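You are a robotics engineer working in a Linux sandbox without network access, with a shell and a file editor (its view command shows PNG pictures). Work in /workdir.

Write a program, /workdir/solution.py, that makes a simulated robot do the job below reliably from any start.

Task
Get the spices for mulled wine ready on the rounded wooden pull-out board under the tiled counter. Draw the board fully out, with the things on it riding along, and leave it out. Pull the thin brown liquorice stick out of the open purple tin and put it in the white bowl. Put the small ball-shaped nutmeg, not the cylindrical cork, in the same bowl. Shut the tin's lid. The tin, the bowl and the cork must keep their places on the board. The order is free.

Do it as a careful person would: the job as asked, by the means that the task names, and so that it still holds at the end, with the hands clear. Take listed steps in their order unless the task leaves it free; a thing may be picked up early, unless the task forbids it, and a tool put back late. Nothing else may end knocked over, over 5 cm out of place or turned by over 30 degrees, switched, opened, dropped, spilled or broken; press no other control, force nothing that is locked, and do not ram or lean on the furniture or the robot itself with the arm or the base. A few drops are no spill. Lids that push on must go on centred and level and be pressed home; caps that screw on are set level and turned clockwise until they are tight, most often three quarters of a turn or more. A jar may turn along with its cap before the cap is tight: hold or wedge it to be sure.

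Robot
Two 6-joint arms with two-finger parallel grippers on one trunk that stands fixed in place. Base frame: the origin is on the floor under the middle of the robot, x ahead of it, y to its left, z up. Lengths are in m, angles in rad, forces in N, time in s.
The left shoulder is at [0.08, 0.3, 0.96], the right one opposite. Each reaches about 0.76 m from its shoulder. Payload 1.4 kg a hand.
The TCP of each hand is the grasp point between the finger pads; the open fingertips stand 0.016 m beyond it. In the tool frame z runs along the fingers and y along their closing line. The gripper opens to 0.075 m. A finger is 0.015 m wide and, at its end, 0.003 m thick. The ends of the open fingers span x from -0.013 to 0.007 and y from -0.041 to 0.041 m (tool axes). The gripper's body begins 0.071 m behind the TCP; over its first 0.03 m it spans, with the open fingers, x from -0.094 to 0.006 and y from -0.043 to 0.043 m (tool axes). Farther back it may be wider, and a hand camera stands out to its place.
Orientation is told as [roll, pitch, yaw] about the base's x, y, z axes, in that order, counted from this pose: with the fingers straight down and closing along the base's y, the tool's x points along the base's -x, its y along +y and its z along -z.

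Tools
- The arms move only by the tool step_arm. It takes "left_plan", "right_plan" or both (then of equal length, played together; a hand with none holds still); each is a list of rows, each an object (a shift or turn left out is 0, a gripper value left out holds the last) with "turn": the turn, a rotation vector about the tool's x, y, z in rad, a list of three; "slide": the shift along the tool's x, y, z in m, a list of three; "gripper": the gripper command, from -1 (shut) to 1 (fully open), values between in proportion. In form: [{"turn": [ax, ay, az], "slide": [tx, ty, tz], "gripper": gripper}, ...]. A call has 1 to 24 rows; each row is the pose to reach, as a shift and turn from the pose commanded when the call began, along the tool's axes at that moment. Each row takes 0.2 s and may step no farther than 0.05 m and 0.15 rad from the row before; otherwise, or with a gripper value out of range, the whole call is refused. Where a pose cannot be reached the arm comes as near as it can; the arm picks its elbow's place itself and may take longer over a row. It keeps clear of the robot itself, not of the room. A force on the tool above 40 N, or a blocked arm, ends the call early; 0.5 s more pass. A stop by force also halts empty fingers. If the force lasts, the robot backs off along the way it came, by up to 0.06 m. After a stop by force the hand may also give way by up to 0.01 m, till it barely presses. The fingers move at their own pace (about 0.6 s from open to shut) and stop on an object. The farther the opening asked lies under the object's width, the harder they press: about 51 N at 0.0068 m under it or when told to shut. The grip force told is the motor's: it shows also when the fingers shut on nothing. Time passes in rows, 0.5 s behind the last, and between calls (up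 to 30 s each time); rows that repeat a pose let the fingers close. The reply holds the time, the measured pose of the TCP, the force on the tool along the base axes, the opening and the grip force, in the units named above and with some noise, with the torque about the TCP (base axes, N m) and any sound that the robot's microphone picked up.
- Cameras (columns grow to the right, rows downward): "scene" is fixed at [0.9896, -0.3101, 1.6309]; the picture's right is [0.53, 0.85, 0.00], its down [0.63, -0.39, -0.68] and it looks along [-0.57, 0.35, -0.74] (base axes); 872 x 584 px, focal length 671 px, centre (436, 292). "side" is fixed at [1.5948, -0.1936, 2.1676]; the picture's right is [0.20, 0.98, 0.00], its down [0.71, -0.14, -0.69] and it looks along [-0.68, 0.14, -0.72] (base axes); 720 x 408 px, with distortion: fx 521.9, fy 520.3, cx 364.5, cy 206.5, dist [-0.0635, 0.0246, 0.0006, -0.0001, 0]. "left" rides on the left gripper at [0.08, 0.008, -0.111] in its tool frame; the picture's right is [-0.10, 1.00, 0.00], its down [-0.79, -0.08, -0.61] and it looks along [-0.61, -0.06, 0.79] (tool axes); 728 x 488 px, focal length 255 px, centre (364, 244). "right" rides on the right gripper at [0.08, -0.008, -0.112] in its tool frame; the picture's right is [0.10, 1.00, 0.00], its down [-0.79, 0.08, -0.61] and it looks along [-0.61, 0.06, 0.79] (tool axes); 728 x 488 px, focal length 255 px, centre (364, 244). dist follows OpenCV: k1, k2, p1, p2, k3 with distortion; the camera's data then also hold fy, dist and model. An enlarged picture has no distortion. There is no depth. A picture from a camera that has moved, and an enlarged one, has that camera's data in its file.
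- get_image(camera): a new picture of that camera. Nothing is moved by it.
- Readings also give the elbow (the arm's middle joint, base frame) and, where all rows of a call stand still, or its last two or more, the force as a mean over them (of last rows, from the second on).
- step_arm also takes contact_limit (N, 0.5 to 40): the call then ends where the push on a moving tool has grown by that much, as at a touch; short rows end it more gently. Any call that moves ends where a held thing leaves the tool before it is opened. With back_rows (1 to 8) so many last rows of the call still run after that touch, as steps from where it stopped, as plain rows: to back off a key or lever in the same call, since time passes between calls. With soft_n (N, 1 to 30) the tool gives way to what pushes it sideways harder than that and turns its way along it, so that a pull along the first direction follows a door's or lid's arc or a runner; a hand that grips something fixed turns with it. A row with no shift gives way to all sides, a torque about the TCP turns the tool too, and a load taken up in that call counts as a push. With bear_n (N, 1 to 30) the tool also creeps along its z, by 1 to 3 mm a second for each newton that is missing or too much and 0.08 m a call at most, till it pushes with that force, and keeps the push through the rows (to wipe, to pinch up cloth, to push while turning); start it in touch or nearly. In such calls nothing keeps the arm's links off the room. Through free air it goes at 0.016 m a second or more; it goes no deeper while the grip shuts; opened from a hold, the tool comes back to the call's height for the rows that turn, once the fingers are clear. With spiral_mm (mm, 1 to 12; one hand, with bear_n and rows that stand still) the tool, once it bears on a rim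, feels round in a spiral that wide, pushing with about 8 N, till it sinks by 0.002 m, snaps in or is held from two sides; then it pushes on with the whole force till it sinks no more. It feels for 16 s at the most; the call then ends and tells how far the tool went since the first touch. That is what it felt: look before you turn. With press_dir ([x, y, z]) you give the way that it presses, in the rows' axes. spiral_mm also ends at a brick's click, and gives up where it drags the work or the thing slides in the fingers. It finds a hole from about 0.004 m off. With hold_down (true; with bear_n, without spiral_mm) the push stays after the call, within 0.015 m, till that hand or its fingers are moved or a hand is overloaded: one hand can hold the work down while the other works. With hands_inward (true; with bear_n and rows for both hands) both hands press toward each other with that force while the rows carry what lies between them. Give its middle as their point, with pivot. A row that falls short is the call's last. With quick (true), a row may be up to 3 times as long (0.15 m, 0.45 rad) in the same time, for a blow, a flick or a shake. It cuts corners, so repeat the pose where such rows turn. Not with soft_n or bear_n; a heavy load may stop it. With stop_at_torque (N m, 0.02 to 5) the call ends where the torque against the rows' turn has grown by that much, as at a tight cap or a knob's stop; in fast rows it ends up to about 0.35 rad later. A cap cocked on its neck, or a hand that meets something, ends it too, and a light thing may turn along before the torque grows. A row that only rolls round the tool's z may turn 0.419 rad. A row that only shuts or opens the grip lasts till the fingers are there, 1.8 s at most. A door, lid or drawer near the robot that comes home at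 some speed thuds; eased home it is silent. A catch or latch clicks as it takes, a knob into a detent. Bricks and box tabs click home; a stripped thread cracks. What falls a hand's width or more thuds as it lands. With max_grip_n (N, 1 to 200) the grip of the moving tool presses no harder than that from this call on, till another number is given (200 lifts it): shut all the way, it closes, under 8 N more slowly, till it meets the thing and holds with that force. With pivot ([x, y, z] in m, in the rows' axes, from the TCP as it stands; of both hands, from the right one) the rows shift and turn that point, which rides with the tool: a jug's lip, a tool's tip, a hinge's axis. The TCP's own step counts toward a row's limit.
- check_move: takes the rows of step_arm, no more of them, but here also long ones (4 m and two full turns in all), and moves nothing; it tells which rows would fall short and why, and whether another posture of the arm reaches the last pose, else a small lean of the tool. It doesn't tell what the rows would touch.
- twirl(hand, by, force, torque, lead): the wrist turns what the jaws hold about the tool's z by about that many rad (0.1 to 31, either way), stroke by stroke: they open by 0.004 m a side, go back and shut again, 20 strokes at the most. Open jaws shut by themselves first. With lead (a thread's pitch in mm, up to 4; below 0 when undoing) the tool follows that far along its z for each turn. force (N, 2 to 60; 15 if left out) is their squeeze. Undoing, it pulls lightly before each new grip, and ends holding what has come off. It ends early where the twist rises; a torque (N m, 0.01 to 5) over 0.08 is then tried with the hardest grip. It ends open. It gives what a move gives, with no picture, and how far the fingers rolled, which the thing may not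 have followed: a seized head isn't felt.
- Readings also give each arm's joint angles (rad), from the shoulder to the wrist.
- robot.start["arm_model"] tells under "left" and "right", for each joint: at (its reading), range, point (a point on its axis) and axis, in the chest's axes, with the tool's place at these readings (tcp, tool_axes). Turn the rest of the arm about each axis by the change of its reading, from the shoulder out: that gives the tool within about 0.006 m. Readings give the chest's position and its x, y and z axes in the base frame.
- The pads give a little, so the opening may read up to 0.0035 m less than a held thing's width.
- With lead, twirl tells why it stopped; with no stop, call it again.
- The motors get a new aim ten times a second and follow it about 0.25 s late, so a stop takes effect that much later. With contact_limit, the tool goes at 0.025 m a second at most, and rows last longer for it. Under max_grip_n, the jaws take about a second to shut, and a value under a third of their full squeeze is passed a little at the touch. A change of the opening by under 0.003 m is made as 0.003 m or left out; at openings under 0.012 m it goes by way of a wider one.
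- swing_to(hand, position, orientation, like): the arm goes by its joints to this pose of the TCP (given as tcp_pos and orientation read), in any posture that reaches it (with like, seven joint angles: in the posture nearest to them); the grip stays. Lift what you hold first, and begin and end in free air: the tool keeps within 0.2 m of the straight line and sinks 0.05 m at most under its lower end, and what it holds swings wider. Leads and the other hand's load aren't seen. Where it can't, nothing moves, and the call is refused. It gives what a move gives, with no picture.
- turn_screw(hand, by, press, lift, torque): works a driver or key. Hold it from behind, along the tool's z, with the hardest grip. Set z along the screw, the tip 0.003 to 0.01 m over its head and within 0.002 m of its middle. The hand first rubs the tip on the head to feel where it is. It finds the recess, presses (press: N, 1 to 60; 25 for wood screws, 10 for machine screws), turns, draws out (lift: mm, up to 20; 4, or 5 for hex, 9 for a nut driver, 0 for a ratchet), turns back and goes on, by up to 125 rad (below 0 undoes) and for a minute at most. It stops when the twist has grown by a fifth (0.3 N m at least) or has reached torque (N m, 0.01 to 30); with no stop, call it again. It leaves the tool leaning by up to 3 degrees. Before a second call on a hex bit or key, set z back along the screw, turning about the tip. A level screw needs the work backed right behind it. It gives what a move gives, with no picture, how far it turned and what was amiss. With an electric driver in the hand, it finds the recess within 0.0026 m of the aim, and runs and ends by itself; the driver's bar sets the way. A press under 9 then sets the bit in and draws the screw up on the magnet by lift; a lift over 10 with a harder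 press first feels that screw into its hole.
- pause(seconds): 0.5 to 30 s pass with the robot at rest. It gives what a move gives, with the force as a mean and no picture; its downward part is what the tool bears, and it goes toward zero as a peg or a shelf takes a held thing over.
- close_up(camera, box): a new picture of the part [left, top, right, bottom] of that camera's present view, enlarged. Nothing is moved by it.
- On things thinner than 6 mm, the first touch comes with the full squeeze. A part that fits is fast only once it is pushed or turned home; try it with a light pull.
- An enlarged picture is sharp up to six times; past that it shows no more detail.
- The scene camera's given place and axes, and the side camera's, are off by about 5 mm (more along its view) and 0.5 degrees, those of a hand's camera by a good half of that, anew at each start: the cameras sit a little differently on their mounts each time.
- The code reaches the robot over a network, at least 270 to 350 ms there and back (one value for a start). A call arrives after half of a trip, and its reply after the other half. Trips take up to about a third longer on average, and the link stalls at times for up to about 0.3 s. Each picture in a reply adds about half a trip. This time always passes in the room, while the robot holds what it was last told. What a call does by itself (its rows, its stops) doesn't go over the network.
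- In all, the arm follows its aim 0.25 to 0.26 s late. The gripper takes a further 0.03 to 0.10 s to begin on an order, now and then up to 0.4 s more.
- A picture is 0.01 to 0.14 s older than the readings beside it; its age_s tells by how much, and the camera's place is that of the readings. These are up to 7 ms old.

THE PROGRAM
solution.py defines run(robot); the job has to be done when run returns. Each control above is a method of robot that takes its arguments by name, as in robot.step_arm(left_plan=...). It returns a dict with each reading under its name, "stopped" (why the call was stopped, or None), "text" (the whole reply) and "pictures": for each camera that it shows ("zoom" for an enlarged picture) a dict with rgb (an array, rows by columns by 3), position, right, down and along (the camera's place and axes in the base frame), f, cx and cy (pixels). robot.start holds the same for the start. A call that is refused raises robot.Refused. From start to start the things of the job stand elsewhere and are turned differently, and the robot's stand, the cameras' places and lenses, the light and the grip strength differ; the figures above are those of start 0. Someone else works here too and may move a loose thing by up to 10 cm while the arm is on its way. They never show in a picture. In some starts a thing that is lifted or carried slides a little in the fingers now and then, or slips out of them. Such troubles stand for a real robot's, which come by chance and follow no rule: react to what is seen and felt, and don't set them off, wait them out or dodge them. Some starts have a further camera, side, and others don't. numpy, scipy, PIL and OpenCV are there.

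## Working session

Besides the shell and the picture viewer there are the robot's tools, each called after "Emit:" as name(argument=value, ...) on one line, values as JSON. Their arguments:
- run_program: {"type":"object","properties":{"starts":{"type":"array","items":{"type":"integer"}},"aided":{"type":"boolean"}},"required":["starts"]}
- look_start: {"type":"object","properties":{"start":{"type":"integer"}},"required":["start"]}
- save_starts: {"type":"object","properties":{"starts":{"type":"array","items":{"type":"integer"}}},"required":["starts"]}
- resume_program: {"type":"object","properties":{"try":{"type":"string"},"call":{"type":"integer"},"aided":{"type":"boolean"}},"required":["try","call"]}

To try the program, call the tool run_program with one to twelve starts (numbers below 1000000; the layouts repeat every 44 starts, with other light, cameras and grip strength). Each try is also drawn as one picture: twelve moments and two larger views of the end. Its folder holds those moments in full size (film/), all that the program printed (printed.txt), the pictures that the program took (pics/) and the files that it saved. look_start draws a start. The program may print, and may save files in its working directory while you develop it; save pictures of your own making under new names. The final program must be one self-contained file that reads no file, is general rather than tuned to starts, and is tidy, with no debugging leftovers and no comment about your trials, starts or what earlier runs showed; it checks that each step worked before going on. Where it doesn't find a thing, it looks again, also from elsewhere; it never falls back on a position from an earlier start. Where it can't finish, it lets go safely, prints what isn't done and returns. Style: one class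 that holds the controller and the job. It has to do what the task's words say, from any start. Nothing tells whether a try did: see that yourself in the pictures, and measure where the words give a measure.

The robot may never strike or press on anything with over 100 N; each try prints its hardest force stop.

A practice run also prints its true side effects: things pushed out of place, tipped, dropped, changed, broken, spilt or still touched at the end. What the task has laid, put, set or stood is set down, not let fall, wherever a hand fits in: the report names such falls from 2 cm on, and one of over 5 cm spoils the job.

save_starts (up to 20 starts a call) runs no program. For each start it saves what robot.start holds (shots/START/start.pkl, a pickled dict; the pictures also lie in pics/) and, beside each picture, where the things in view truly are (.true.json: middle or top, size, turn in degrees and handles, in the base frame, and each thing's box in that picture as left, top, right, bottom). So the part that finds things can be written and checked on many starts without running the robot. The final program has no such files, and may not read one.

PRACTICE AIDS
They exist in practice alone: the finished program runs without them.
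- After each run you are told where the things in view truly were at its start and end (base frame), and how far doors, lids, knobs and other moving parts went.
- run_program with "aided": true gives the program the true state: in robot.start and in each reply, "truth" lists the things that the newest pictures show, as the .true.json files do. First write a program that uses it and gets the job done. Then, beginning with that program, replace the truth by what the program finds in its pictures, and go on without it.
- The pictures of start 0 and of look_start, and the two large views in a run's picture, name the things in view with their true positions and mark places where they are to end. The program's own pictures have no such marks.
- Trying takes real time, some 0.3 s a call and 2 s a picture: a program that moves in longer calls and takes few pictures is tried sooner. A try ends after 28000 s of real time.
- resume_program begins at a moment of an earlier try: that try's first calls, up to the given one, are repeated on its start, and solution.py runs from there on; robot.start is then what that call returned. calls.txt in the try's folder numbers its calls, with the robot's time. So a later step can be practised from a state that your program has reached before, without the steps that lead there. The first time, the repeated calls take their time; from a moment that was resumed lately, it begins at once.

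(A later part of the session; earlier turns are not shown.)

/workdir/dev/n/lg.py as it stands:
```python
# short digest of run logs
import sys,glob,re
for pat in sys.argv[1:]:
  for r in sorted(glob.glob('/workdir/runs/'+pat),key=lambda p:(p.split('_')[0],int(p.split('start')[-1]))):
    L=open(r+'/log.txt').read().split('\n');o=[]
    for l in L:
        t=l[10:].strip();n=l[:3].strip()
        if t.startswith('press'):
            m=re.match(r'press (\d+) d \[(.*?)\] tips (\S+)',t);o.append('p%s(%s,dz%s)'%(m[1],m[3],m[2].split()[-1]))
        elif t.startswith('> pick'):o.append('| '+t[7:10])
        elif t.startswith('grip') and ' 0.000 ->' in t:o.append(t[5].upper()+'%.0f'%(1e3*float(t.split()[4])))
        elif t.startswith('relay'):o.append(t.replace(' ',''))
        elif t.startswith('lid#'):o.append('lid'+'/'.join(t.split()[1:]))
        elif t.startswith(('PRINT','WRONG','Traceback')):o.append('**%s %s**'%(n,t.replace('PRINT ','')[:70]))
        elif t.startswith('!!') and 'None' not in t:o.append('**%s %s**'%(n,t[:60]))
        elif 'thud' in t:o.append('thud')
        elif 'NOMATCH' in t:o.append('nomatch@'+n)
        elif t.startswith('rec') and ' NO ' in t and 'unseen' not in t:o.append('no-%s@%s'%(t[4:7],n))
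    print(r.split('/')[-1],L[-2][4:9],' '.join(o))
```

Emit:
run_program(starts=[23,16,20,24,26,27,28,29,30,31,18,7], aided=true)

```text
start 23: the program ran to its end; ended at 315 s after 193 calls; force stops 0; side effects: none; picture: runs/025_start23/film.png
truly, at the start (base frame, m): pull-out board middle [0.905, 0.179, 0.786], slid to 0.05 (shut 0.0, open 0.2); liquorice root middle [0.728, 0.071, 0.809], turned -45.0 degrees; soup bowl middle [0.767, -0.088, 0.83], turned -45.0 degrees; nutmeg middle [0.641, 0.001, 0.809], turned 83.0 degrees; sweet tin lid middle [0.676, 0.02, 0.918], turned to 110.0 degrees (shut 0.0, open 110.0); sweet tin middle [0.731, 0.075, 0.832], turned 135.0 degrees
truly, at the end (base frame, m): pull-out board middle [0.799, 0.073, 0.786], slid to 0.1999 (shut 0.0, open 0.2); liquorice root middle [0.664, -0.197, 0.816], turned -34.0 degrees; soup bowl middle [0.66, -0.194, 0.83], turned -45.0 degrees; nutmeg middle [0.686, -0.188, 0.813], turned 34.0 degrees; sweet tin lid middle [0.615, -0.021, 0.868], turned to -0.0 degrees (shut 0.0, open 110.0); spark button middle [0.297, 0.841, 0.916], slid to -0.0 (shut 0.0, open 0.004)
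truly, parts that move: pull-out board slides from 0 (shut) to 200 (open) mm: 50 at the start, 50 to 200 on the way, 199.9 at the end; sweet tin lid turns from 0 (shut) to 110 (open) degrees: 110 at the start, -0 to 110 on the way, -0 at the end; spark button slides from 0 (shut) to 4 (open) mm: -0 at the start, -0 to -0 on the way, -0 at the end
Done.

start 16: the program ran to its end; ended at 552 s after 339 calls; force stops 0; side effects: none; picture: runs/025_start16/film.png
truly, at the start (base frame, m): pull-out board middle [0.799, 0.215, 0.786], slid to 0.05 (shut 0.0, open 0.2); liquorice root middle [0.515, 0.214, 0.809], turned -45.0 degrees; soup bowl middle [0.554, 0.013, 0.83], turned -55.0 degrees; nutmeg middle [0.454, 0.162, 0.809], turned -168.0 degrees; sweet tin lid middle [0.463, 0.162, 0.918], turned to 110.0 degrees (shut 0.0, open 110.0); sweet tin middle [0.518, 0.217, 0.832], turned 135.0 degrees; cork middle [0.709, 0.054, 0.821], turned -45.0 degrees
truly, at the end (base frame, m): pull-out board middle [0.693, 0.109, 0.786], slid to 0.2 (shut 0.0, open 0.2); liquorice root middle [0.449, -0.096, 0.817], turned -20.0 degrees; soup bowl middle [0.448, -0.093, 0.83], turned -55.0 degrees; nutmeg middle [0.34, 0.05, 0.809], turned -171.0 degrees; sweet tin lid middle [0.395, 0.092, 0.868], turned to -0.0 degrees (shut 0.0, open 110.0); sweet tin middle [0.395, 0.092, 0.832], turned 134.0 degrees; spark button middle [0.191, 0.877, 0.916], slid to -0.0 (shut 0.0, open 0.004)
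truly, parts that move: pull-out board slides from 0 (shut) to 200 (open) mm: 50 at the start, 50 to 200 on the way, 200 at the end; sweet tin lid turns from 0 (shut) to 110 (open) degrees: 110 at the start, -0 to 110 on the way, -0 at the end; spark button slides from 0 (shut) to 4 (open) mm: -0 at the start, -0 to -0 on the way, -0 at the end
the nutmeg isn't where the right hand can take it
the nutmeg isn't where the right hand can take it
the nutmeg isn't where the right hand can take it
the nutmeg is nowhere to be seen
Done.

start 20: the program ran to its end; ended at 424 s after 232 calls; force stops 0; side effects: none; picture: runs/025_start20/film.png
truly, at the start (base frame, m): pull-out board middle [0.799, 0.215, 0.786], slid to 0.05 (shut 0.0, open 0.2); liquorice root middle [0.601, 0.177, 0.809], turned -45.0 degrees; soup bowl middle [0.699, -0.058, 0.83], turned 131.0 degrees; nutmeg middle [0.512, 0.099, 0.809], turned 54.0 degrees; sweet tin lid middle [0.55, 0.125, 0.918], turned to 110.0 degrees (shut 0.0, open 110.0); sweet tin middle [0.605, 0.18, 0.832], turned 135.0 degrees
truly, at the end (base frame, m): pull-out board middle [0.693, 0.109, 0.786], slid to 0.1999 (shut 0.0, open 0.2); liquorice root middle [0.587, -0.154, 0.817], turned 2.0 degrees; soup bowl middle [0.593, -0.164, 0.83], turned 131.0 degrees; nutmeg middle [0.593, -0.171, 0.813], turned 14.0 degrees; sweet tin lid middle [0.5, 0.076, 0.868], turned to -0.0 degrees (shut 0.0, open 110.0); sweet tin middle [0.5, 0.075, 0.832], turned 135.0 degrees
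truly, parts that move: pull-out board slides from 0 (shut) to 200 (open) mm: 50 at the start, 50 to 200 on the way, 199.9 at the end; sweet tin lid turns from 0 (shut) to 110 (open) degrees: 110 at the start, -0 to 110 on the way, -0 at the end
Done.

start 24: the program ran to its end; ended at 423 s after 242 calls; force stops 0; side effects: none; picture: runs/025_start24/film.png
truly, at the start (base frame, m): pull-out board middle [0.834, 0.179, 0.786], slid to 0.05 (shut 0.0, open 0.2); liquorice root middle [0.59, 0.139, 0.809], turned -45.0 degrees; soup bowl middle [0.658, -0.054, 0.83], turned 37.0 degrees; nutmeg middle [0.534, 0.082, 0.809], turned -97.0 degrees; sweet tin lid middle [0.538, 0.087, 0.918], turned to 110.0 degrees (shut 0.0, open 110.0); sweet tin middle [0.593, 0.142, 0.832], turned 135.0 degrees
truly, at the end (base frame, m): pull-out board middle [0.728, 0.073, 0.786], slid to 0.1999 (shut 0.0, open 0.2); liquorice root middle [0.548, -0.146, 0.819], turned -19.0 degrees; soup bowl middle [0.552, -0.16, 0.83], turned 37.0 degrees; nutmeg middle [0.55, -0.165, 0.813], turned -95.0 degrees; sweet tin lid middle [0.489, 0.037, 0.868], turned to -0.0 degrees (shut 0.0, open 110.0); spark button middle [0.226, 0.841, 0.916], slid to -0.0 (shut 0.0, open 0.004)
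truly, parts that move: pull-out board slides from 0 (shut) to 200 (open) mm: 50 at the start, 50 to 200 on the way, 199.9 at the end; sweet tin lid turns from 0 (shut) to 110 (open) degrees: 110 at the start, -0 to 110 on the way, -0 at the end; spark button slides from 0 (shut) to 4 (open) mm: -0 at the start, -0 to -0 on the way, -0 at the end
the left hand doesn't hold the stick
Done.

start 26: the program ran to its end; ended at 319 s after 188 calls; force stops 0; side effects: none; picture: runs/025_start26/film.png
truly, at the start (base frame, m): pull-out board middle [0.869, 0.215, 0.786], slid to 0.05 (shut 0.0, open 0.2); liquorice root middle [0.681, 0.118, 0.809], turned -45.0 degrees; soup bowl middle [0.72, -0.041, 0.83], turned -45.0 degrees; nutmeg middle [0.591, 0.064, 0.809], turned -132.0 degrees; sweet tin lid middle [0.63, 0.067, 0.918], turned to 110.0 degrees (shut 0.0, open 110.0); sweet tin middle [0.684, 0.122, 0.832], turned 135.0 degrees
truly, at the end (base frame, m): pull-out board middle [0.763, 0.109, 0.786], slid to 0.1999 (shut 0.0, open 0.2); liquorice root middle [0.612, -0.157, 0.818], turned -148.0 degrees; soup bowl middle [0.614, -0.147, 0.83], turned -45.0 degrees; nutmeg middle [0.628, -0.128, 0.813], turned -160.0 degrees; sweet tin lid middle [0.583, 0.016, 0.868], turned to -0.0 degrees (shut 0.0, open 110.0); spark button middle [0.262, 0.877, 0.916], slid to -0.0 (shut 0.0, open 0.004)
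truly, parts that move: pull-out board slides from 0 (shut) to 200 (open) mm: 50 at the start, 50 to 200 on the way, 199.9 at the end; sweet tin lid turns from 0 (shut) to 110 (open) degrees: 110 at the start, -0 to 110 on the way, -0 at the end; spark button slides from 0 (shut) to 4 (open) mm: -0 at the start, -0 to -0 on the way, -0 at the end
Done.

start 27: the program ran to its end; ended at 606 s after 330 calls; force stops 0; side effects: none; picture: runs/025_start27/film.png
truly, at the start (base frame, m): pull-out board middle [0.869, 0.144, 0.786], slid to 0.05 (shut 0.0, open 0.2); liquorice root middle [0.712, 0.016, 0.809], turned -45.0 degrees; soup bowl middle [0.751, -0.143, 0.83], turned -45.0 degrees; nutmeg middle [0.583, 0.019, 0.809], turned 109.0 degrees; sweet tin lid middle [0.661, -0.035, 0.918], turned to 110.0 degrees (shut 0.0, open 110.0); sweet tin middle [0.716, 0.02, 0.832], turned 135.0 degrees
truly, at the end (base frame, m): pull-out board middle [0.763, 0.038, 0.786], slid to 0.1999 (shut 0.0, open 0.2); liquorice root middle [0.639, -0.247, 0.817], turned 29.0 degrees; soup bowl middle [0.645, -0.249, 0.83], turned -45.0 degrees; nutmeg middle [0.673, -0.25, 0.813], turned 107.0 degrees; sweet tin lid middle [0.604, -0.08, 0.868], turned to -0.0 degrees (shut 0.0, open 110.0)
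truly, parts that move: pull-out board slides from 0 (shut) to 200 (open) mm: 50 at the start, 50 to 200 on the way, 199.9 at the end; sweet tin lid turns from 0 (shut) to 110 (open) degrees: 110 at the start, -0 to 110 on the way, -0 at the end; spark button slides from 0 (shut) to 4 (open) mm: -0 at the start, -0 to -0 on the way, -0 at the end
Not done: lid shut

start 28: the program ran to its end; ended at 309 s after 192 calls; force stops 0; side effects: none; picture: runs/025_start28/film.png
truly, at the start (base frame, m): pull-out board middle [0.799, 0.215, 0.786], slid to 0.05 (shut 0.0, open 0.2); liquorice root middle [0.54, 0.188, 0.809], turned -45.0 degrees; soup bowl middle [0.579, 0.029, 0.83], turned -45.0 degrees; nutmeg middle [0.485, 0.136, 0.809], turned 132.0 degrees; sweet tin lid middle [0.489, 0.137, 0.918], turned to 110.0 degrees (shut 0.0, open 110.0); sweet tin middle [0.544, 0.192, 0.832], turned 135.0 degrees; cork middle [0.735, 0.029, 0.821], turned -45.0 degrees
truly, at the end (base frame, m): pull-out board middle [0.693, 0.109, 0.786], slid to 0.1999 (shut 0.0, open 0.2); liquorice root middle [0.489, -0.069, 0.821], turned -35.0 degrees; soup bowl middle [0.473, -0.077, 0.83], turned -45.0 degrees; nutmeg middle [0.476, -0.078, 0.813], turned 121.0 degrees; sweet tin lid middle [0.444, 0.088, 0.868], turned to -0.0 degrees (shut 0.0, open 110.0); sweet tin middle [0.444, 0.088, 0.832], turned 135.0 degrees; spark button middle [0.191, 0.877, 0.916], slid to -0.0 (shut 0.0, open 0.004)
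truly, parts that move: pull-out board slides from 0 (shut) to 200 (open) mm: 50 at the start, 50 to 200 on the way, 199.9 at the end; sweet tin lid turns from 0 (shut) to 110 (open) degrees: 110 at the start, -0 to 110 on the way, -0 at the end; spark button slides from 0 (shut) to 4 (open) mm: -0 at the start, -0 to -0 on the way, -0 at the end
Done.

start 29: the program ran to its end; ended at 558 s after 311 calls; force stops 0; side effects: none; picture: runs/025_start29/film.png
truly, at the start (base frame, m): pull-out board middle [0.834, 0.179, 0.786], slid to 0.05 (shut 0.0, open 0.2); liquorice root middle [0.677, 0.052, 0.809], turned -45.0 degrees; soup bowl middle [0.716, -0.107, 0.83], turned -45.0 degrees; nutmeg middle [0.502, 0.068, 0.809], turned 62.0 degrees; sweet tin lid middle [0.625, 0.0, 0.918], turned to 110.0 degrees (shut 0.0, open 110.0); sweet tin middle [0.68, 0.055, 0.832], turned 135.0 degrees
truly, at the end (base frame, m): pull-out board middle [0.728, 0.073, 0.786], slid to 0.1999 (shut 0.0, open 0.2); liquorice root middle [0.614, -0.21, 0.82], turned -24.0 degrees; soup bowl middle [0.61, -0.214, 0.83], turned -45.0 degrees; nutmeg middle [0.627, -0.196, 0.813], turned 10.0 degrees; sweet tin lid middle [0.573, -0.048, 0.868], turned to -0.0 degrees (shut 0.0, open 110.0)
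truly, parts that move: pull-out board slides from 0 (shut) to 200 (open) mm: 50 at the start, 50 to 200 on the way, 199.9 at the end; sweet tin lid turns from 0 (shut) to 110 (open) degrees: 110 at the start, -0 to 110 on the way, -0 at the end; spark button slides from 0 (shut) to 4 (open) mm: -0 at the start, -0 to -0 on the way, -0 at the end
Not done: lid shut

start 30: the program ran to its end; ended at 378 s after 220 calls; force stops 0; side effects: none; picture: runs/025_start30/film.png
truly, at the start (base frame, m): pull-out board middle [0.869, 0.215, 0.786], slid to 0.05 (shut 0.0, open 0.2); liquorice root middle [0.599, 0.2, 0.809], turned -45.0 degrees; soup bowl middle [0.669, 0.014, 0.83], turned -55.0 degrees; nutmeg middle [0.57, 0.089, 0.809], turned 72.0 degrees; sweet tin lid middle [0.548, 0.149, 0.918], turned to 110.0 degrees (shut 0.0, open 110.0); sweet tin middle [0.602, 0.204, 0.832], turned 135.0 degrees
truly, at the end (base frame, m): pull-out board middle [0.763, 0.109, 0.786], slid to 0.1999 (shut 0.0, open 0.2); liquorice root middle [0.554, -0.082, 0.819], turned 12.0 degrees; soup bowl middle [0.563, -0.092, 0.83], turned -55.0 degrees; nutmeg middle [0.561, -0.098, 0.813], turned 81.0 degrees; sweet tin lid middle [0.497, 0.098, 0.868], turned to -0.0 degrees (shut 0.0, open 110.0); sweet tin middle [0.497, 0.098, 0.832], turned 135.0 degrees; spark button middle [0.262, 0.877, 0.916], slid to -0.0 (shut 0.0, open 0.004)
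truly, parts that move: pull-out board slides from 0 (shut) to 200 (open) mm: 50 at the start, 50 to 200 on the way, 199.9 at the end; sweet tin lid turns from 0 (shut) to 110 (open) degrees: 110 at the start, -0 to 110 on the way, -0 at the end; spark button slides from 0 (shut) to 4 (open) mm: -0 at the start, -0 to -0 on the way, -0 at the end
Done.

start 31: the program ran to its end; ended at 326 s after 181 calls; force stops 0; side effects: none; picture: runs/025_start31/film.png
truly, at the start (base frame, m): pull-out board middle [0.905, 0.179, 0.786], slid to 0.05 (shut 0.0, open 0.2); liquorice root middle [0.741, 0.058, 0.809], turned -45.0 degrees; soup bowl middle [0.78, -0.101, 0.83], turned -45.0 degrees; nutmeg middle [0.564, 0.101, 0.809], turned -149.0 degrees; sweet tin lid middle [0.69, 0.007, 0.918], turned to 110.0 degrees (shut 0.0, open 110.0); sweet tin middle [0.745, 0.062, 0.832], turned 135.0 degrees
truly, at the end (base frame, m): pull-out board middle [0.799, 0.073, 0.786], slid to 0.1999 (shut 0.0, open 0.2); liquorice root middle [0.668, -0.196, 0.818], turned 2.0 degrees; soup bowl middle [0.674, -0.207, 0.83], turned -45.0 degrees; nutmeg middle [0.697, -0.211, 0.813], turned 176.0 degrees; sweet tin lid middle [0.633, -0.039, 0.868], turned to -0.0 degrees (shut 0.0, open 110.0); spark button middle [0.297, 0.841, 0.916], slid to -0.0 (shut 0.0, open 0.004)
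truly, parts that move: pull-out board slides from 0 (shut) to 200 (open) mm: 50 at the start, 50 to 200 on the way, 199.9 at the end; sweet tin lid turns from 0 (shut) to 110 (open) degrees: 110 at the start, -0 to 110 on the way, -0 at the end; spark button slides from 0 (shut) to 4 (open) mm: -0 at the start, -0 to -0 on the way, -0 at the end
Done.

start 18: the program ran to its end; ended at 338 s after 194 calls; force stops 0; side effects: none; picture: runs/025_start18/film.png
truly, at the start (base frame, m): pull-out board middle [0.905, 0.038, 0.786], slid to 0.05 (shut 0.0, open 0.2); liquorice root middle [0.712, 0.005, 0.809], turned -45.0 degrees; soup bowl middle [0.771, -0.221, 0.83], turned 158.0 degrees; nutmeg middle [0.642, -0.038, 0.809], turned -29.0 degrees; sweet tin lid middle [0.661, -0.046, 0.918], turned to 110.0 degrees (shut 0.0, open 110.0); spark button middle [0.297, 0.7, 0.916], slid to -0.0 (shut 0.0, open 0.004); sweet tin middle [0.716, 0.008, 0.832], turned 135.0 degrees; fridge door middle [0.339, 0.474, 0.481], turned to 0.0 degrees (shut 0.0, open 100.0)
truly, at the end (base frame, m): pull-out board middle [0.799, -0.068, 0.786], slid to 0.1999 (shut 0.0, open 0.2); liquorice root middle [0.664, -0.335, 0.816], turned -40.0 degrees; soup bowl middle [0.665, -0.327, 0.83], turned 158.0 degrees; nutmeg middle [0.686, -0.326, 0.813], turned -69.0 degrees; sweet tin lid middle [0.608, -0.096, 0.868], turned to -0.0 degrees (shut 0.0, open 110.0); spark button middle [0.297, 0.7, 0.916], slid to -0.0 (shut 0.0, open 0.004); small burner knob middle [0.365, 0.768, 0.917], turned to 0.0 degrees (shut 0.0, open 160.0); big burner knob middle [0.414, 0.817, 0.917], turned to 0.0 degrees (shut 0.0, open 160.0)
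truly, parts that move: pull-out board slides from 0 (shut) to 200 (open) mm: 50 at the start, 50 to 200 on the way, 199.9 at the end; sweet tin lid turns from 0 (shut) to 110 (open) degrees: 110 at the start, -0 to 110 on the way, -0 at the end; spark button slides from 0 (shut) to 4 (open) mm: -0 at the start, -0 to -0 on the way, -0 at the end; fridge door turns from 0 (shut) to 100 (open) degrees: 0 at the start, 0 to 0 on the way, 0 at the end; small burner knob turns from 0 (shut) to 160 (open) degrees: 0 at the start, 0 to 0 on the way, 0 at the end; big burner knob turns from 0 (shut) to 160 (open) degrees: 0 at the start, 0 to 0 on the way, 0 at the end
Done.

start 7: the program ran to its end; ended at 374 s after 220 calls; force stops 0; side effects: none; picture: runs/025_start7/film.png
truly, at the start (base frame, m): pull-out board middle [0.905, 0.179, 0.786], slid to 0.05 (shut 0.0, open 0.2); liquorice root middle [0.625, 0.174, 0.809], turned -45.0 degrees; soup bowl middle [0.732, -0.069, 0.83], turned 46.0 degrees; nutmeg middle [0.556, 0.094, 0.809], turned 109.0 degrees; sweet tin lid middle [0.574, 0.123, 0.918], turned to 110.0 degrees (shut 0.0, open 110.0); sweet tin middle [0.629, 0.177, 0.832], turned 135.0 degrees
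truly, at the end (base frame, m): pull-out board middle [0.799, 0.073, 0.786], slid to 0.1998 (shut 0.0, open 0.2); liquorice root middle [0.617, -0.169, 0.818], turned 20.0 degrees; soup bowl middle [0.626, -0.175, 0.83], turned 46.0 degrees; nutmeg middle [0.65, -0.174, 0.813], turned 37.0 degrees; sweet tin lid middle [0.525, 0.073, 0.868], turned to -0.0 degrees (shut 0.0, open 110.0); spark button middle [0.297, 0.841, 0.916], slid to -0.0 (shut 0.0, open 0.004)
truly, parts that move: pull-out board slides from 0 (shut) to 200 (open) mm: 50 at the start, 50 to 200 on the way, 199.8 at the end; sweet tin lid turns from 0 (shut) to 110 (open) degrees: 110 at the start, -0 to 110 on the way, -0 at the end; spark button slides from 0 (shut) to 4 (open) mm: -0 at the start, -0 to -0 on the way, -0 at the end
Done.
```

```bash
cd /workdir/dev/n; python3 lg.py '025_*'; cut -c1-190 /workdir/runs/025_start16/log.txt | sed -n 14,200p
```

```text
025_start7 370.2 no-nut@5 R29 | sti p2(799.3,dz-21.7) L9 relay-4 lid110/109.8 R0 thud p9(872.3,dz-2.9) lid0/-0.0 no-nut@108 no-nut@109 | nut p2(802.3,dz-4.2) R18 no-sti@140 | sti p2(796.3,dz-14.3) L9 relay9 | sti p2(802.5,dz-3.1) R10 lid0/-0.0 **220 Done.**
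025_start16 551.4 no-nut@5 R30 | sti p2(807.1,dz-2.1) L9 lid110/110.0 R0 thud p9(879.3,dz-3.5) lid0/-0.0 no-nut@109 | nut no-nut@119 no-nut@120 no-nut@121 **121 the nutmeg isn't where the right hand can take it** no-nut@127 no-nut@128 no-nut@132 no-nut@135 no-nut@139 | nut no-nut@159 no-nut@160 no-nut@161 **161 the nutmeg isn't where the right hand can take it** no-nut@167 no-nut@168 no-nut@173 no-nut@177 no-nut@181 | nut no-nut@199 no-nut@200 no-nut@201 **201 the nutmeg isn't where the right hand can take it** no-nut@207 no-nut@208 no-nut@213 no-nut@216 no-nut@220 no-nut@227 no-nut@231 no-nut@235 no-nut@243 no-nut@248 no-nut@252 no-nut@259 no-nut@262 no-nut@266 no-nut@273 no-nut@276 no-nut@280 no-nut@287 no-nut@290 no-nut@295 **295 the nutmeg is nowhere to be seen** **301 WRONG nutmeg** no-sti@302 lid0/-0.0 no-nut@307 no-nut@308 no-nut@313 no-nut@316 no-nut@320 no-nut@327 no-nut@330 **335 WRONG nutmeg** **339 Done.**
025_start18 333.8 no-nut@5 R34 | sti no-sti@67 p2(803.8,dz-1.3) L9 relay14 lid110/110.0 R0 thud p9(871.1,dz-2.9) lid0/-0.0 | nut p2(798.0,dz-8.7) R24 no-sti@143 | sti p2(800.6,dz-11.3) R9 lid0/-0.0 **194 Done.**
025_start20 421.4 R35 | sti p2(811.7,dz-0.8) L9 relay18 lid110/110.0 R0 thud p9(870.2,dz-3.7) lid15/-0.0 R0 p9(872.1,dz-14.2) lid15/-0.0 R0 p9(871.0,dz-16.3) lid0/-0.0 | nut p2(798.1,dz-10.) R22 | sti p2(799.6,dz-11.1) R9 lid15/-0.0 R0 p9(870.0,dz-16.8) lid0/-0.0 **232 Done.**
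025_start23 310.9 R30 | sti no-sti@63 p2(807.2,dz-2.8) L9 relay15 lid110/110.0 R0 thud p9(872.1,dz-3.3) lid0/-0.0 | nut p2(798.9,dz-6.9) R18 no-nut@142 no-sti@147 | sti p2(798.6,dz-8.2) R9 lid0/-0.0 **193 Done.**
025_start24 418.7 R28 | sti p2(803.5,dz-6.2) L9 relay2 lid110/109.8 R0 thud p9(873.9,dz-1.9) lid0/-0.0 | nut p2(799.5,dz-3.6) R20 no-sti@138 | sti p2(800.6,dz-5.7) L0 **159 the left hand doesn't hold the stick** | sti nomatch@172 nomatch@175 p2(801.9,dz-7.4) L9 relay13 | sti p2(799.0,dz-12.7) R9 lid0/-0.0 **242 Done.**
025_start26 315.2 R33 | sti p2(803.5,dz-15.8) L9 relay17 lid110/110.0 R0 thud p9(875.1,dz-3.2) lid0/-0.0 | nut p2(807.2,dz-0.9) R18 no-sti@137 | sti p2(804.8,dz-7.6) R9 lid0/-0.0 **188 Done.**
025_start27 604.1 no-nut@5 R29 | sti no-sti@61 p2(796.5,dz-9.8) L9 relay19 lid110/110.0 R0 thud p9(878.8,dz-1.7) lid30/-0.0 R0 p9(877.7,dz-3.4) lid30/-0.0 R0 p9(878.1,dz-3.1) lid30/-0.0 R0 p9(879.9,dz-1.4) lid30/-0.0 R0 p9(879.6,dz-2.) no-nut@170 | nut p2(807.4,dz-3.1) R24 no-nut@208 | sti nomatch@221 nomatch@224 p2(809.0,dz0.) R9 lid30/-0.0 R0 p9(876.6,dz-3.8) lid30/-0.0 R0 p9(879.5,dz-1.5) lid30/-0.0 R0 p9(879.0,dz-3.2) lid30/-0.0 R0 p9(879.7,dz-1.7) lid30/-0.0 R0 p9(880.0,dz-2.7) no-nut@325 **330 Not done: lid shut**
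025_start28 305.6 no-nut@6 R30 | sti p2(809.6,dz-4.6) L9 relay-1 lid110/110.0 R0 thud p9(872.9,dz-2.4) lid0/-0.0 | nut p2(800.0,dz-5.8) R24 no-sti@148 | sti p2(803.3,dz-2.8) L9 lid0/-0.0 **192 Done.**
025_start29 556.4 R31 | sti p2(803.9,dz-16.7) L9 relay20 lid110/110.0 R0 thud p9(869.5,dz-2.6) lid15/-0.0 R0 p9(870.9,dz-15.2) lid15/-0.0 R0 p9(871.7,dz-11.6) lid15/-0.0 R0 p9(872.3,dz-12.3) lid15/-0.0 R0 p9(872.8,dz-10.4) no-nut@165 | nut p2(798.1,dz-7.3) R22 | sti nomatch@203 p2(802.7,dz-8.6) R9 lid15/-0.0 R0 p9(870.3,dz-14.9) lid15/-0.0 R0 p9(872.3,dz-18.9) lid15/-0.0 R0 p9(872.4,dz-15.6) lid15/-0.0 R0 p9(872.7,dz-11.) lid15/-0.0 R0 p9(872.3,dz-13.9) no-nut@306 **311 Not done: lid shut**
025_start30 373.4 no-nut@5 no-nut@6 no-nut@15 R31 | sti p2(800.7,dz-6.7) L9 relay-2 lid110/110.0 R0 thud p9(871.4,dz-2.6) lid0/-0.0 no-nut@109 no-nut@110 | nut p2(797.3,dz-6.6) R19 no-sti@142 | sti p2(798.0,dz-12.6) L9 relay7 | sti p2(798.5,dz-6.1) R9 lid0/-0.0 **220 Done.**
025_start31 320.6 R30 | sti no-sti@66 p2(804.9,dz-6.5) L9 relay16 lid110/110.0 R0 thud p9(874.0,dz-3.) lid0/-0.0 | nut p2(804.7,dz-0.6) R23 no-sti@135 no-sti@139 | sti p2(802.8,dz-7.2) R9 lid0/-0.0 **181 Done.**
 46  66.6   grip right 0.075 -> 0.0751 F [-0.5  0.7 -0.2]
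 48  68.7   ride#7 [-107.2 -106.3    0. ] [-109.1 -113.6    0. ] 0.2
 48  68.7  > locate stick
 52  76.8   look#8 scene 78/92 True dtin [0.2 0.1] off [4.1 3.7]
 52  76.8     rec stick tin tin:0.45 bow:-0.26 boa:0.15 err [-3.  4.  0.] dyaw -1 
 52  76.8  > pick stick
 52  76.8   plan right stick tin -30 tilt 29
 52  76.8   bowlplan right 15
 52  76.8   plan left stick tin 12 tilt 21
 52  76.8   bowlplan left 12
 55  83.3   look#9 left 126/130 OK d [-4.6  7.9 11. ] [-0.9 -1.7  0.4] err [-0.3 -1.5 -0.6  0.1 -0.   0. ] [-3.7  5.5  0.6]
 58  87.5   look#10 left 149/170 OK d [-2.7 -5.5 -1.8] [-1.2  0.1 -0.3] err [ 0.  -0.4 -1.  -1.1 -0.9  0.5] [-9.5  9.7  1.7]
 59  89.5   grip left 0.026 -> 0.0257 F [-0.5  1.2  0.9]
 59  89.5   plan left stick tin 12 tilt 21
 62  95.3   look#11 left 170/233 OK d [-1.3  5.1 -2.8] [1.  0.  0.5] err [-0.1  0.4 -1.3 -1.2  0.1  0.5] [-13.3  12.1   3.1]
 62  95.3     rec stick tin nears:0.56 tin:0.55 bow:0.00 boa:0.30 err [0. 0. 0.] dyaw 1 
 69 107.1   press 2 d [-0.7  0.4 -2.1] tips 807.1 F [1.1 0.5 5.5]
 70 109.1   grip left 0.000 -> 0.0092 F [-2.3  1.1  5.6]
 70 109.1   grasp miss [-1.9 -3.2 -3.2] [ 0.5 -0.2 -0.1]
 72 112.8  > put_down left
 72 112.8   bowlplan left 9
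 76 124.4   travel left gap 23 (ends 31 23) miss [ 1.3 -2.1  0.9]
 77 124.4   look#12 scene 69/86 True dtin [2.7 1.4] off [3.8 4.2]
 78 124.4   look#13 left 177/215 OK d [-2.6 -4.7  1.6] [-0.3 -0.2 -0.5] err [ 0.6  0.4 -1.2 -1.6  0.2  0.7] [-11.8  12.7   4.3]
 83 132.5   grip left 0.023 -> 0.0232 F [-0.1 -2.6  0.6]
 84 134.6  > locate stick
 85 134.6   look#14 left 211/256 OK d [-0.5 -1.  -0.8] [-0.2 -0.1  0.7] err [ 0.6  0.6 -1.2 -1.7  0.4  1.5] [-12.4  12.5   4.8]
 85 134.6     rec stick bowl nears:0.52 tin:0.00 bow:0.51 boa:0.19 err [-2.  0.  4.] dyaw 1 
 85 134.6  > shut_lid
 90 146.5   lid#15 110 110.0
 94 154.4   look#16 right 108/144 OK d [-1.   1.2  0.8] [0.2 0.2 0.4] err [ 0.   0.4 -0.2  2.6  0.5 -2.6] [ 0.4 -2.   1.9]
 95 156.4   grip right 0.000 -> 0.0000 F [-4.3 -3.8 -4.5]
102 172.8   !! right None ['heard: thud'] F [-4.4 -3.3  2.2]
103 175.7   press 9 d [12.  14.2 -3.5] tips 879.3 F [-0.2 -0.1  6.4]
104 178.1  > shut_lid
108 187.1   lid#17 0 -0.0
108 187.1  > locate nutmeg
109 187.1   look#18 scene 90/104 True dtin [-0.6  0.4] off [2.4 5.6]
109 187.1     rec nutmeg NO nearn:0.00  
110 187.1   look#19 side 104/105 True dtin [0. 0.] off [2.4 5.6]
110 187.1     rec nutmeg board nearn:0.37 nearc:0.00 err [ 4. -6.  1.] 
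110 187.1  > pick nutmeg
110 187.1   plan right nutmeg board 8 tilt 43
110 187.1   bowlplan right 7
110 187.1   plan left nutmeg board 8 tilt 43
110 187.1   bowlplan left 1
114 197.6   look#20 right 154/167 OK d [0.9 0.2 0.8] [-0.1 -0.  -0.1] err [-0.1  0.4 -0.4  2.8  0.5 -2.6] [ 0.6 -1.1  2. ]
115 199.7   grip right 0.046 -> 0.0456 F [-1.4 -1.4  1.5]
115 199.7   plan right nutmeg board 8 tilt 43
117 205.5   travel right gap 16 (ends 60 16) miss [-1.4  0.4  6.8]
119 206.6   look#21 right 133/195 OK d [ 0.3  0.3 -3.1] [-0.4  0.9 -0.1] err [-0.1  0.3 -0.7  4.1  0.2 -2.2] [ 3.4  0.8 -0.3]
119 206.6     rec nutmeg NO nearn:0.30  
120 206.6   look#22 scene 91/104 True dtin [ 0.8 -0.2] off [3.2 5.4]
120 206.6     rec nutmeg NO nearn:0.00  
121 206.6   look#23 side 77/82 True dtin [0. 0.] off [3.2 5.4]
121 206.6     rec nutmeg NO nearn:0.26 tin:0.22 bow:0.20 boa:0.26  
121 206.6  PRINT the nutmeg isn't where the right hand can take it
121 206.6  > back_off
122 209.8   grip right 0.066 -> 0.0656 F [-2.5 -1.6  0.2]
123 211.7  > locate nutmeg
127 219.0   look#24 scene 90/103 True dtin [-1.6 -1. ] off [1.6 4.3]
127 219.0     rec nutmeg NO tin:0.00 bow:0.04 boa:0.19  
128 219.0   look#25 side 93/102 True dtin [0. 0.] off [1.6 4.3]
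128 219.0     rec nutmeg NO tin:0.01 bow:0.20 boa:0.29  
131 226.8   look#26 right 130/179 OK d [2.  0.2 0.9] [ 0.1 -0.4  0.3] err [ 0.1  0.4 -0.8  3.8  0.3 -2.4] [ 4.8 -0.9 -0. ]
132 226.8   look#27 right 129/180 OK d [ 0.3 -0.3  0.1] [0.  0.1 0.1] err [ 0.1  0.4 -0.9  3.9  0.2 -2.5] [ 5.2 -1.3  0.1]
132 226.8     rec nutmeg NO tin:0.03 bow:0.20 boa:0.35  
134 230.5   look#28 right 125/164 OK d [ 2.  -1.   0.2] [-0.2 -0.5  0.1] err [ 0.1  0.5 -1.   3.8  0.7 -2.7] [ 5.3 -2.4  0. ]
135 230.5   look#29 right 128/161 OK d [ 0.3 -0.3  0.2] [-0.  0.  0.] err [ 0.1  0.6 -1.1  3.8  0.6 -2.8] [ 5.4 -2.7  0.2]
135 230.5     rec nutmeg NO tin:0.10 bow:0.00 boa:0.40  
138 236.1   look#30 right 128/145 OK d [-2.2  2.1 -1.6] [0.4 0.6 0.4] err [ 0.1  1.1 -1.4  3.5 -0.2 -2.9] [ 4.3 -3.8  0.2]
139 236.1   look#31 right 131/144 OK d [-0.3  0.3  0.4] [-0.   0.1  0.1] err [ 0.1  1.1 -1.5  3.6 -0.3 -2.9] [ 4.1 -3.7  0.5]
139 236.1     rec nutmeg NO tin:0.16 bow:0.00 boa:0.35  
145 248.7   look#32 left 136/146 OK d [ 0.1  2.5 -0.6] [ 0.5 -0.   0.3] err [ 0.7  0.5 -1.1 -1.4  1.   1.7] [-11.7  13.1   5.1]
146 248.7   look#33 left 125/134 OK d [-0.2  0.1  0.6] [ 0. -0.  0.] err [ 0.7  0.5 -1.2 -1.3  1.   1.7] [-12.   13.1   5.3]
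146 248.7     rec nutmeg board tin:0.11 bow:0.00 boa:0.50 nearc:0.13 err [-2.  1.  1.] 
146 248.7  > pick nutmeg
146 248.7   plan right nutmeg board 8 tilt 46
146 248.7   bowlplan right 8
146 248.7   plan left nutmeg board 8 tilt 46
146 248.7   bowlplan left 1
154 265.4   look#34 right 144/161 OK d [ 0.4 -1.6  1.9] [-0.   0.1 -0.2] err [-0.2  0.8 -1.5  4.  -0.4 -3. ] [ 3.9 -2.6  0.2]
155 267.3   grip right 0.046 -> 0.0456 F [2.2 3.2 1.3]
155 267.3   plan right nutmeg board 8 tilt 46
157 273.1   travel right gap 15 (ends 54 15) miss [-2.  -2.8  2.1]
159 274.3   look#35 right 118/202 OK d [-1.9 -2.1 -2.9] [-0.2  0.8 -0.3] err [-0.1  0.6 -1.   4.4 -0.5 -2.4] [ 5.1 -2.2  0. ]
159 274.3     rec nutmeg NO nearn:0.30  
160 274.3   look#36 scene 93/104 True dtin [1.4 1.2] off [3.  5.6]
160 274.3     rec nutmeg NO nearn:0.05  
161 274.3   look#37 side 81/86 True dtin [0. 0.] off [3.  5.6]
161 274.3     rec nutmeg NO nearn:0.23 tin:0.17 bow:0.20 boa:0.23  
161 274.3  PRINT the nutmeg isn't where the right hand can take it
161 274.3  > back_off
162 277.5   grip right 0.066 -> 0.0656 F [-1.2 -2.3  1. ]
163 279.4  > locate nutmeg
167 286.7   look#38 scene 90/103 True dtin [-1.4 -1.1] off [1.7 4.5]
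167 286.7     rec nutmeg NO tin:0.00 bow:0.04 boa:0.18  
168 286.7   look#39 side 98/103 True dtin [0. 0.] off [1.7 4.5]
168 286.7     rec nutmeg NO tin:0.00 bow:0.20 boa:0.38  
172 295.5   look#40 right 136/181 OK d [1.6 1.  2. ] [ 0.2 -0.6  0.3] err [-0.   0.6 -1.3  4.2 -0.3 -2.7] [ 5.2 -3.1  0.1]
173 295.5   look#41 right 136/182 OK d [-0.2 -0.1  0.2] [-0.   0.1  0.1] err [-0.   0.6 -1.3  4.3 -0.3 -2.7] [ 5.2 -3.2  0.2]
173 295.5     rec nutmeg NO tin:0.00 bow:0.24 boa:0.34  
176 300.2   look#42 right 134/164 OK d [ 3.  -1.1 -0.2] [-0.3 -0.7 -0.1] err [ 0.   0.8 -1.5  4.   0.4 -2.9] [ 5.3 -4.3  0.4]
177 300.2   look#43 right 132/162 OK d [ 0.2 -0.1 -0.1] [-0.   0.   0.1] err [ 0.   0.9 -1.6  4.   0.4 -3. ] [ 5.4 -4.5  0.6]
177 300.2     rec nutmeg NO tin:0.12 bow:0.00 boa:0.35  
180 305.8   look#44 right 121/143 OK d [-2.1  2.1 -1.5] [0.5 0.6 0.4] err [ 0.1  1.2 -1.7  3.7 -0.4 -3. ] [ 4.8 -5.3  0.4]
181 305.8   look#45 right 136/148 OK d [-0.8  0.6  0.5] [0.  0.1 0.2] err [ 0.2  1.3 -1.8  3.8 -0.5 -3. ] [ 4.7 -5.4  0.6]
181 305.8     rec nutmeg NO tin:0.13 bow:0.00 boa:0.35  
187 318.5   look#46 left 133/143 OK d [-0.2  0.3  0.4] [-0. -0. -0.] err [ 0.7  0.4 -1.2 -1.2  1.   1.6] [-12.   13.1   5.3]
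188 318.5   look#47 left 128/137 OK d [-0.3  0.2  0.3] [-0.  0. -0.] err [ 0.7  0.3 -1.2 -1.2  1.   1.6] [-11.9  13.1   5.3]
188 318.5     rec nutmeg board tin:0.11 bow:0.00 boa:0.50 nearc:0.13 err [-2.  1.  1.] 
188 318.5  > pick nutmeg
188 318.5   plan right nutmeg board 8 tilt 46
188 318.5   bowlplan right 8
188 318.5   plan left nutmeg board 8 tilt 46
188 318.5   bowlplan left 1
194 332.8   look#48 right 151/173 OK d [ 0.6 -1.5  1.7] [-0.   0.  -0.3] err [-0.1  1.  -1.9  4.2 -0.5 -3. ] [ 4.5 -4.8  0.4]
195 334.7   grip right 0.046 -> 0.0456 F [-1.5 -2.4  0.2]
195 334.7   plan right nutmeg board 8 tilt 46
197 340.6   travel right gap 15 (ends 65 15) miss [-2.9 -2.3  2.4]
199 341.7   look#49 right 121/198 OK d [-2.2 -2.  -3.2] [-0.3  0.8 -0.2] err [-0.1  1.  -1.5  4.6 -0.7 -2.5] [ 5.2 -4.3  0.3]
199 341.7     rec nutmeg NO nearn:0.30  
200 341.7   look#50 scene 96/105 True dtin [1.3 1.2] off [2.9 5.7]
200 341.7     rec nutmeg NO nearn:0.00  
201 341.7   look#51 side 79/85 True dtin [0. 0.] off [2.9 5.7]
201 341.7     rec nutmeg NO nearn:0.28 tin:0.17 bow:0.20 boa:0.27  
201 341.7  PRINT the nutmeg isn't where the right hand can take it
201 341.7  > back_off
202 344.9   grip right 0.066 -> 0.0656 F [-2.5 -3.2  0.7]
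203 346.8  > locate nutmeg
207 354.2   look#52 scene 86/101 True dtin [-5.2 -4.7] off [-2.3  1. ]
207 354.2     rec nutmeg NO tin:0.02 bow:0.04 boa:0.19  
208 354.2   look#53 side 73/103 True dtin [0. 0.] off [-2.3  1. ]
208 354.2     rec nutmeg NO tin:0.04 bow:0.20 boa:0.32  
212 361.9   look#54 right 123/184 OK d [ 2.5 -0.4  1. ] [-0.2 -0.7  0.2] err [ 0.   1.  -1.7  4.5 -0.2 -2.9] [ 5.8 -5.3  0.3]
213 361.9   look#55 right 145/186 OK d [ 0.  -0.3  0. ] [-0.   0.   0.3] err [ 0.   1.  -1.7  4.5 -0.3 -3.2] [ 5.9 -5.5  0.3]
213 361.9     rec nutmeg NO tin:0.00 bow:0.24 boa:0.30  
215 365.5   look#56 right 122/163 OK d [ 1.1 -1.3 -0.1] [-0.3 -0.6  0.7] err [ 0.1  1.  -1.7  4.6  0.  -4. ] [ 6.2 -6.3  0.2]
216 365.5   look#57 right 123/162 OK d [-0.  -0.5 -0.1] [-0.1 -0.   0.2] err [ 0.1  1.1 -1.8  4.8  0.  -4.3] [ 6.2 -6.5  0.2]
216 365.5     rec nutmeg NO tin:0.09 bow:0.00 boa:0.35  
219 371.2   look#58 right 129/144 OK d [-1.3  3.3 -0.7] [ 1.   0.5 -0. ] err [ 0.2  1.2 -1.8  4.1 -0.8 -3.8] [ 6.4 -7.3 -0.1]
220 371.2   look#59 right 131/145 OK d [0.  0.2 0.2] [ 0.2  0.  -0.1] err [ 0.2  1.1 -1.8  4.1 -0.8 -3.6] [ 6.5 -7.4 -0.1]
220 371.2     rec nutmeg NO tin:0.13 bow:0.00 boa:0.35  
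226 383.8   look#60 left 146/167 OK d [-2.3 -2.   0.6] [-0.5  0.4 -0.4] err [ 0.9  0.2 -1.2 -1.1  0.3  1.7] [-11.9  13.2   5.3]
227 383.8   look#61 left 152/173 OK d [-0.7 -0.   0.5] [ 0.  -0.  -0.3] err [ 1.   0.1 -1.2 -1.   0.3  1.5] [-11.8  13.1   5.3]
227 383.8     rec nutmeg NO tin:0.11 bow:0.00 boa:0.38  
230 388.5   look#62 left 97/142 OK d [-0.2 -1.  -0.6] [-0.4  0.3  0.2] err [ 1.   0.2 -1.2 -1.1 -0.1  1.8] [-11.9  13.1   5.2]
231 388.5   look#63 left 97/144 OK d [ 0.3 -0.2 -0.2] [-0.1 -0.   0.2] err [ 0.9  0.2 -1.2 -1.2 -0.1  1.9] [-11.9  13.1   5.2]
231 388.5     rec nutmeg NO tin:0.10 bow:0.02 boa:0.36  
234 394.3   look#64 left 90/109 OK d [ 3.6  1.5 -1.1] [ 0.5 -0.9 -0.1] err [ 0.8  0.3 -1.  -1.8  0.7  1.4] [-11.8  13.4   5.5]
235 394.3   look#65 left 94/105 OK d [0.  0.2 0. ] [ 0.1 -0.1 -0. ] err [ 0.9  0.3 -1.  -1.8  0.9  1.4] [-11.9  13.3   5.5]
235 394.3     rec nutmeg NO tin:0.00 bow:0.00 boa:0.22  
242 408.8   look#66 right 147/166 OK d [-1.4 -0.   2. ] [-0.   0.1  0.4] err [ 0.3  0.7 -1.7  4.4 -1.  -3.9] [ 7.2 -7.  -0.4]
243 408.8   look#67 right 139/159 OK d [-0.2  0.   0.2] [-0. -0. -0.] err [ 0.4  0.7 -1.7  4.5 -0.9 -3.9] [ 7.3 -6.9 -0.4]
243 408.8     rec nutmeg NO tin:0.07 bow:0.00 boa:0.45  
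247 414.6   look#68 right 107/149 OK d [ 0.5 -1.2 -1.5] [-0.6 -0.2  0. ] err [ 0.5  0.8 -1.6  4.6 -0.4 -4. ] [ 7.5 -7.1 -0.4]
248 414.6   look#69 right 105/146 OK d [ 0.1  0.3 -0.4] [-0.1 -0.1  0. ] err [ 0.5  0.8 -1.6  4.5 -0.3 -4. ] [ 7.6 -7.1 -0.4]
248 414.6     rec nutmeg NO tin:0.00 bow:0.00 boa:0.35  
251 420.3   look#70 right 194/217 OK d [-1.3  2.9 -0.6] [0.9 0.5 0.1] err [ 0.6  1.  -1.7  4.  -1.1 -3.7] [ 7.6 -7.9 -0.5]
252 420.3   look#71 right 199/220 OK d [-0.3 -0.   0.7] [0.1 0.1 0. ] err [ 0.6  0.9 -1.7  4.1 -1.2 -3.7] [ 7.7 -7.9 -0.5]
252 420.3     rec nutmeg NO tin:0.07 bow:0.02 boa:0.45  
258 432.9   look#72 left 75/90 OK d [-4.7 -0.  -2.2] [-0.   1.2 -0.2] err [ 0.9  0.4 -0.8 -1.1  0.2  1.5] [-12.3  12.9   5.4]
259 432.9   look#73 left 72/89 OK d [-0.4 -0.2  0. ] [-0.  0.  0.] err [ 0.9  0.3 -0.8 -1.   0.2  1.6] [-12.4  12.8   5.4]
259 432.9     rec nutmeg NO tin:0.11 bow:0.00 boa:0.31  
261 436.5   look#74 left 126/187 OK d [-0.3 -2.5 -0.3] [-0.8  0.1  0.4] err [ 0.9  0.3 -0.7 -1.4 -0.3  2.2] [-12.5  12.8   5.3]
262 436.5   look#75 left 134/186 OK d [-0.3 -0.4  0.1] [-0.1 -0.   0.2] err [ 1.   0.3 -0.7 -1.4 -0.3  2.5] [-12.6  12.8   5.3]
262 436.5     rec nutmeg NO tin:0.11 bow:0.00 boa:0.40  
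265 442.4   look#76 left 69/104 OK d [ 1.5  3.2 -1.5] [ 0.8 -0.5  0.1] err [ 0.8  0.3 -0.5 -1.7  0.6  2.1] [-13.   12.8   5.3]
266 442.4   look#77 left 69/102 OK d [0.3 0.9 0.3] [ 0.1 -0.2 -0.2] err [ 0.7  0.3 -0.5 -1.6  0.6  1.8] [-13.1  12.7   5.3]
266 442.4     rec nutmeg NO tin:0.10 bow:0.09 boa:0.32  
272 454.2   look#78 right 179/212 OK d [1.2 0.7 0.5] [-0.  -0.4 -0.2] err [ 0.7  0.9 -1.7  3.9 -0.9 -3.6] [ 7.8 -7.8 -0.6]
273 454.2   look#79 right 182/216 OK d [-0.2  0.2  0.2] [-0.1 -0.  -0.1] err [ 0.7  0.9 -1.8  3.9 -0.8 -3.5] [ 7.7 -7.6 -0.6]
273 454.2     rec nutmeg NO tin:0.00 bow:0.12 boa:0.31  
275 457.9   look#80 right 127/133 OK d [ 0.5 -0.6 -0.2] [-0.3 -0.1 -0. ] err [ 0.8  0.9 -1.8  3.9 -0.5 -3.5] [ 7.8 -7.8 -0.5]
276 457.9   look#81 right 124/130 OK d [0.1 0.1 0.1] [-0.1 -0.   0. ] err [ 0.8  0.9 -1.8  3.9 -0.4 -3.5] [ 8.  -7.8 -0.5]
276 457.9     rec nutmeg NO tin:0.15 bow:0.12 boa:0.25  
279 463.6   look#82 right 178/201 OK d [0.  3.2 0.3] [ 0.6 -0.1  0.5] err [ 1.   1.1 -2.   3.5 -0.9 -3.6] [ 7.6 -8.1 -0.4]
280 463.6   look#83 right 176/196 OK d [-0.   0.2  0.1] [-0.   0.   0.1] err [ 1.   1.1 -2.   3.5 -0.9 -3.7] [ 7.6 -8.1 -0.4]
280 463.6     rec nutmeg NO tin:0.02 bow:0.08 boa:0.25  
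286 476.8   look#84 left 134/151 OK d [4.8 1.  1.8] [-0.1 -0.9  0.3] err [ 0.4  0.2 -0.6 -2.2  1.1  1.5] [-13.5  12.    5.3]
287 476.8   look#85 left 135/154 OK d [ 0.1 -0.1 -0.2] [ 0.  -0.1  0. ] err [ 0.4  0.2 -0.6 -2.2  1.2  1.5] [-13.6  12.    5.3]
287 476.8     rec nutmeg NO tin:0.00 bow:0.00 boa:0.15  
289 480.7   look#86 left 169/184 OK d [-2.  -3.4 -0.1] [-0.5  0.2 -0.4] err [ 0.6  0.3 -0.5 -2.6  0.7  1.5] [-13.7  11.9   5.5]
290 480.7   look#87 left 171/187 OK d [-0.  -0.5 -0.3] [ 0.1 -0.1 -0.1] err [ 0.7  0.3 -0.5 -2.7  0.8  1.4] [-13.8  11.9   5.6]
290 480.7     rec nutmeg NO tin:0.01 bow:0.03 boa:0.18  
294 487.2   look#88 left 128/196 OK d [ 0.1  1.3 -0.9] [ 0.3 -0.1 -0.1] err [ 0.6  0.4 -0.5 -2.5  1.1  1.2] [-13.9  11.9   5.6]
295 487.2   look#89 left 182/186 OK d [2.3 1.7 1.6] [ 0.4 -0.2  1.7] err [ 0.6  0.3 -0.6 -2.7  2.1  2.7] [-13.9  11.9   5.8]
```

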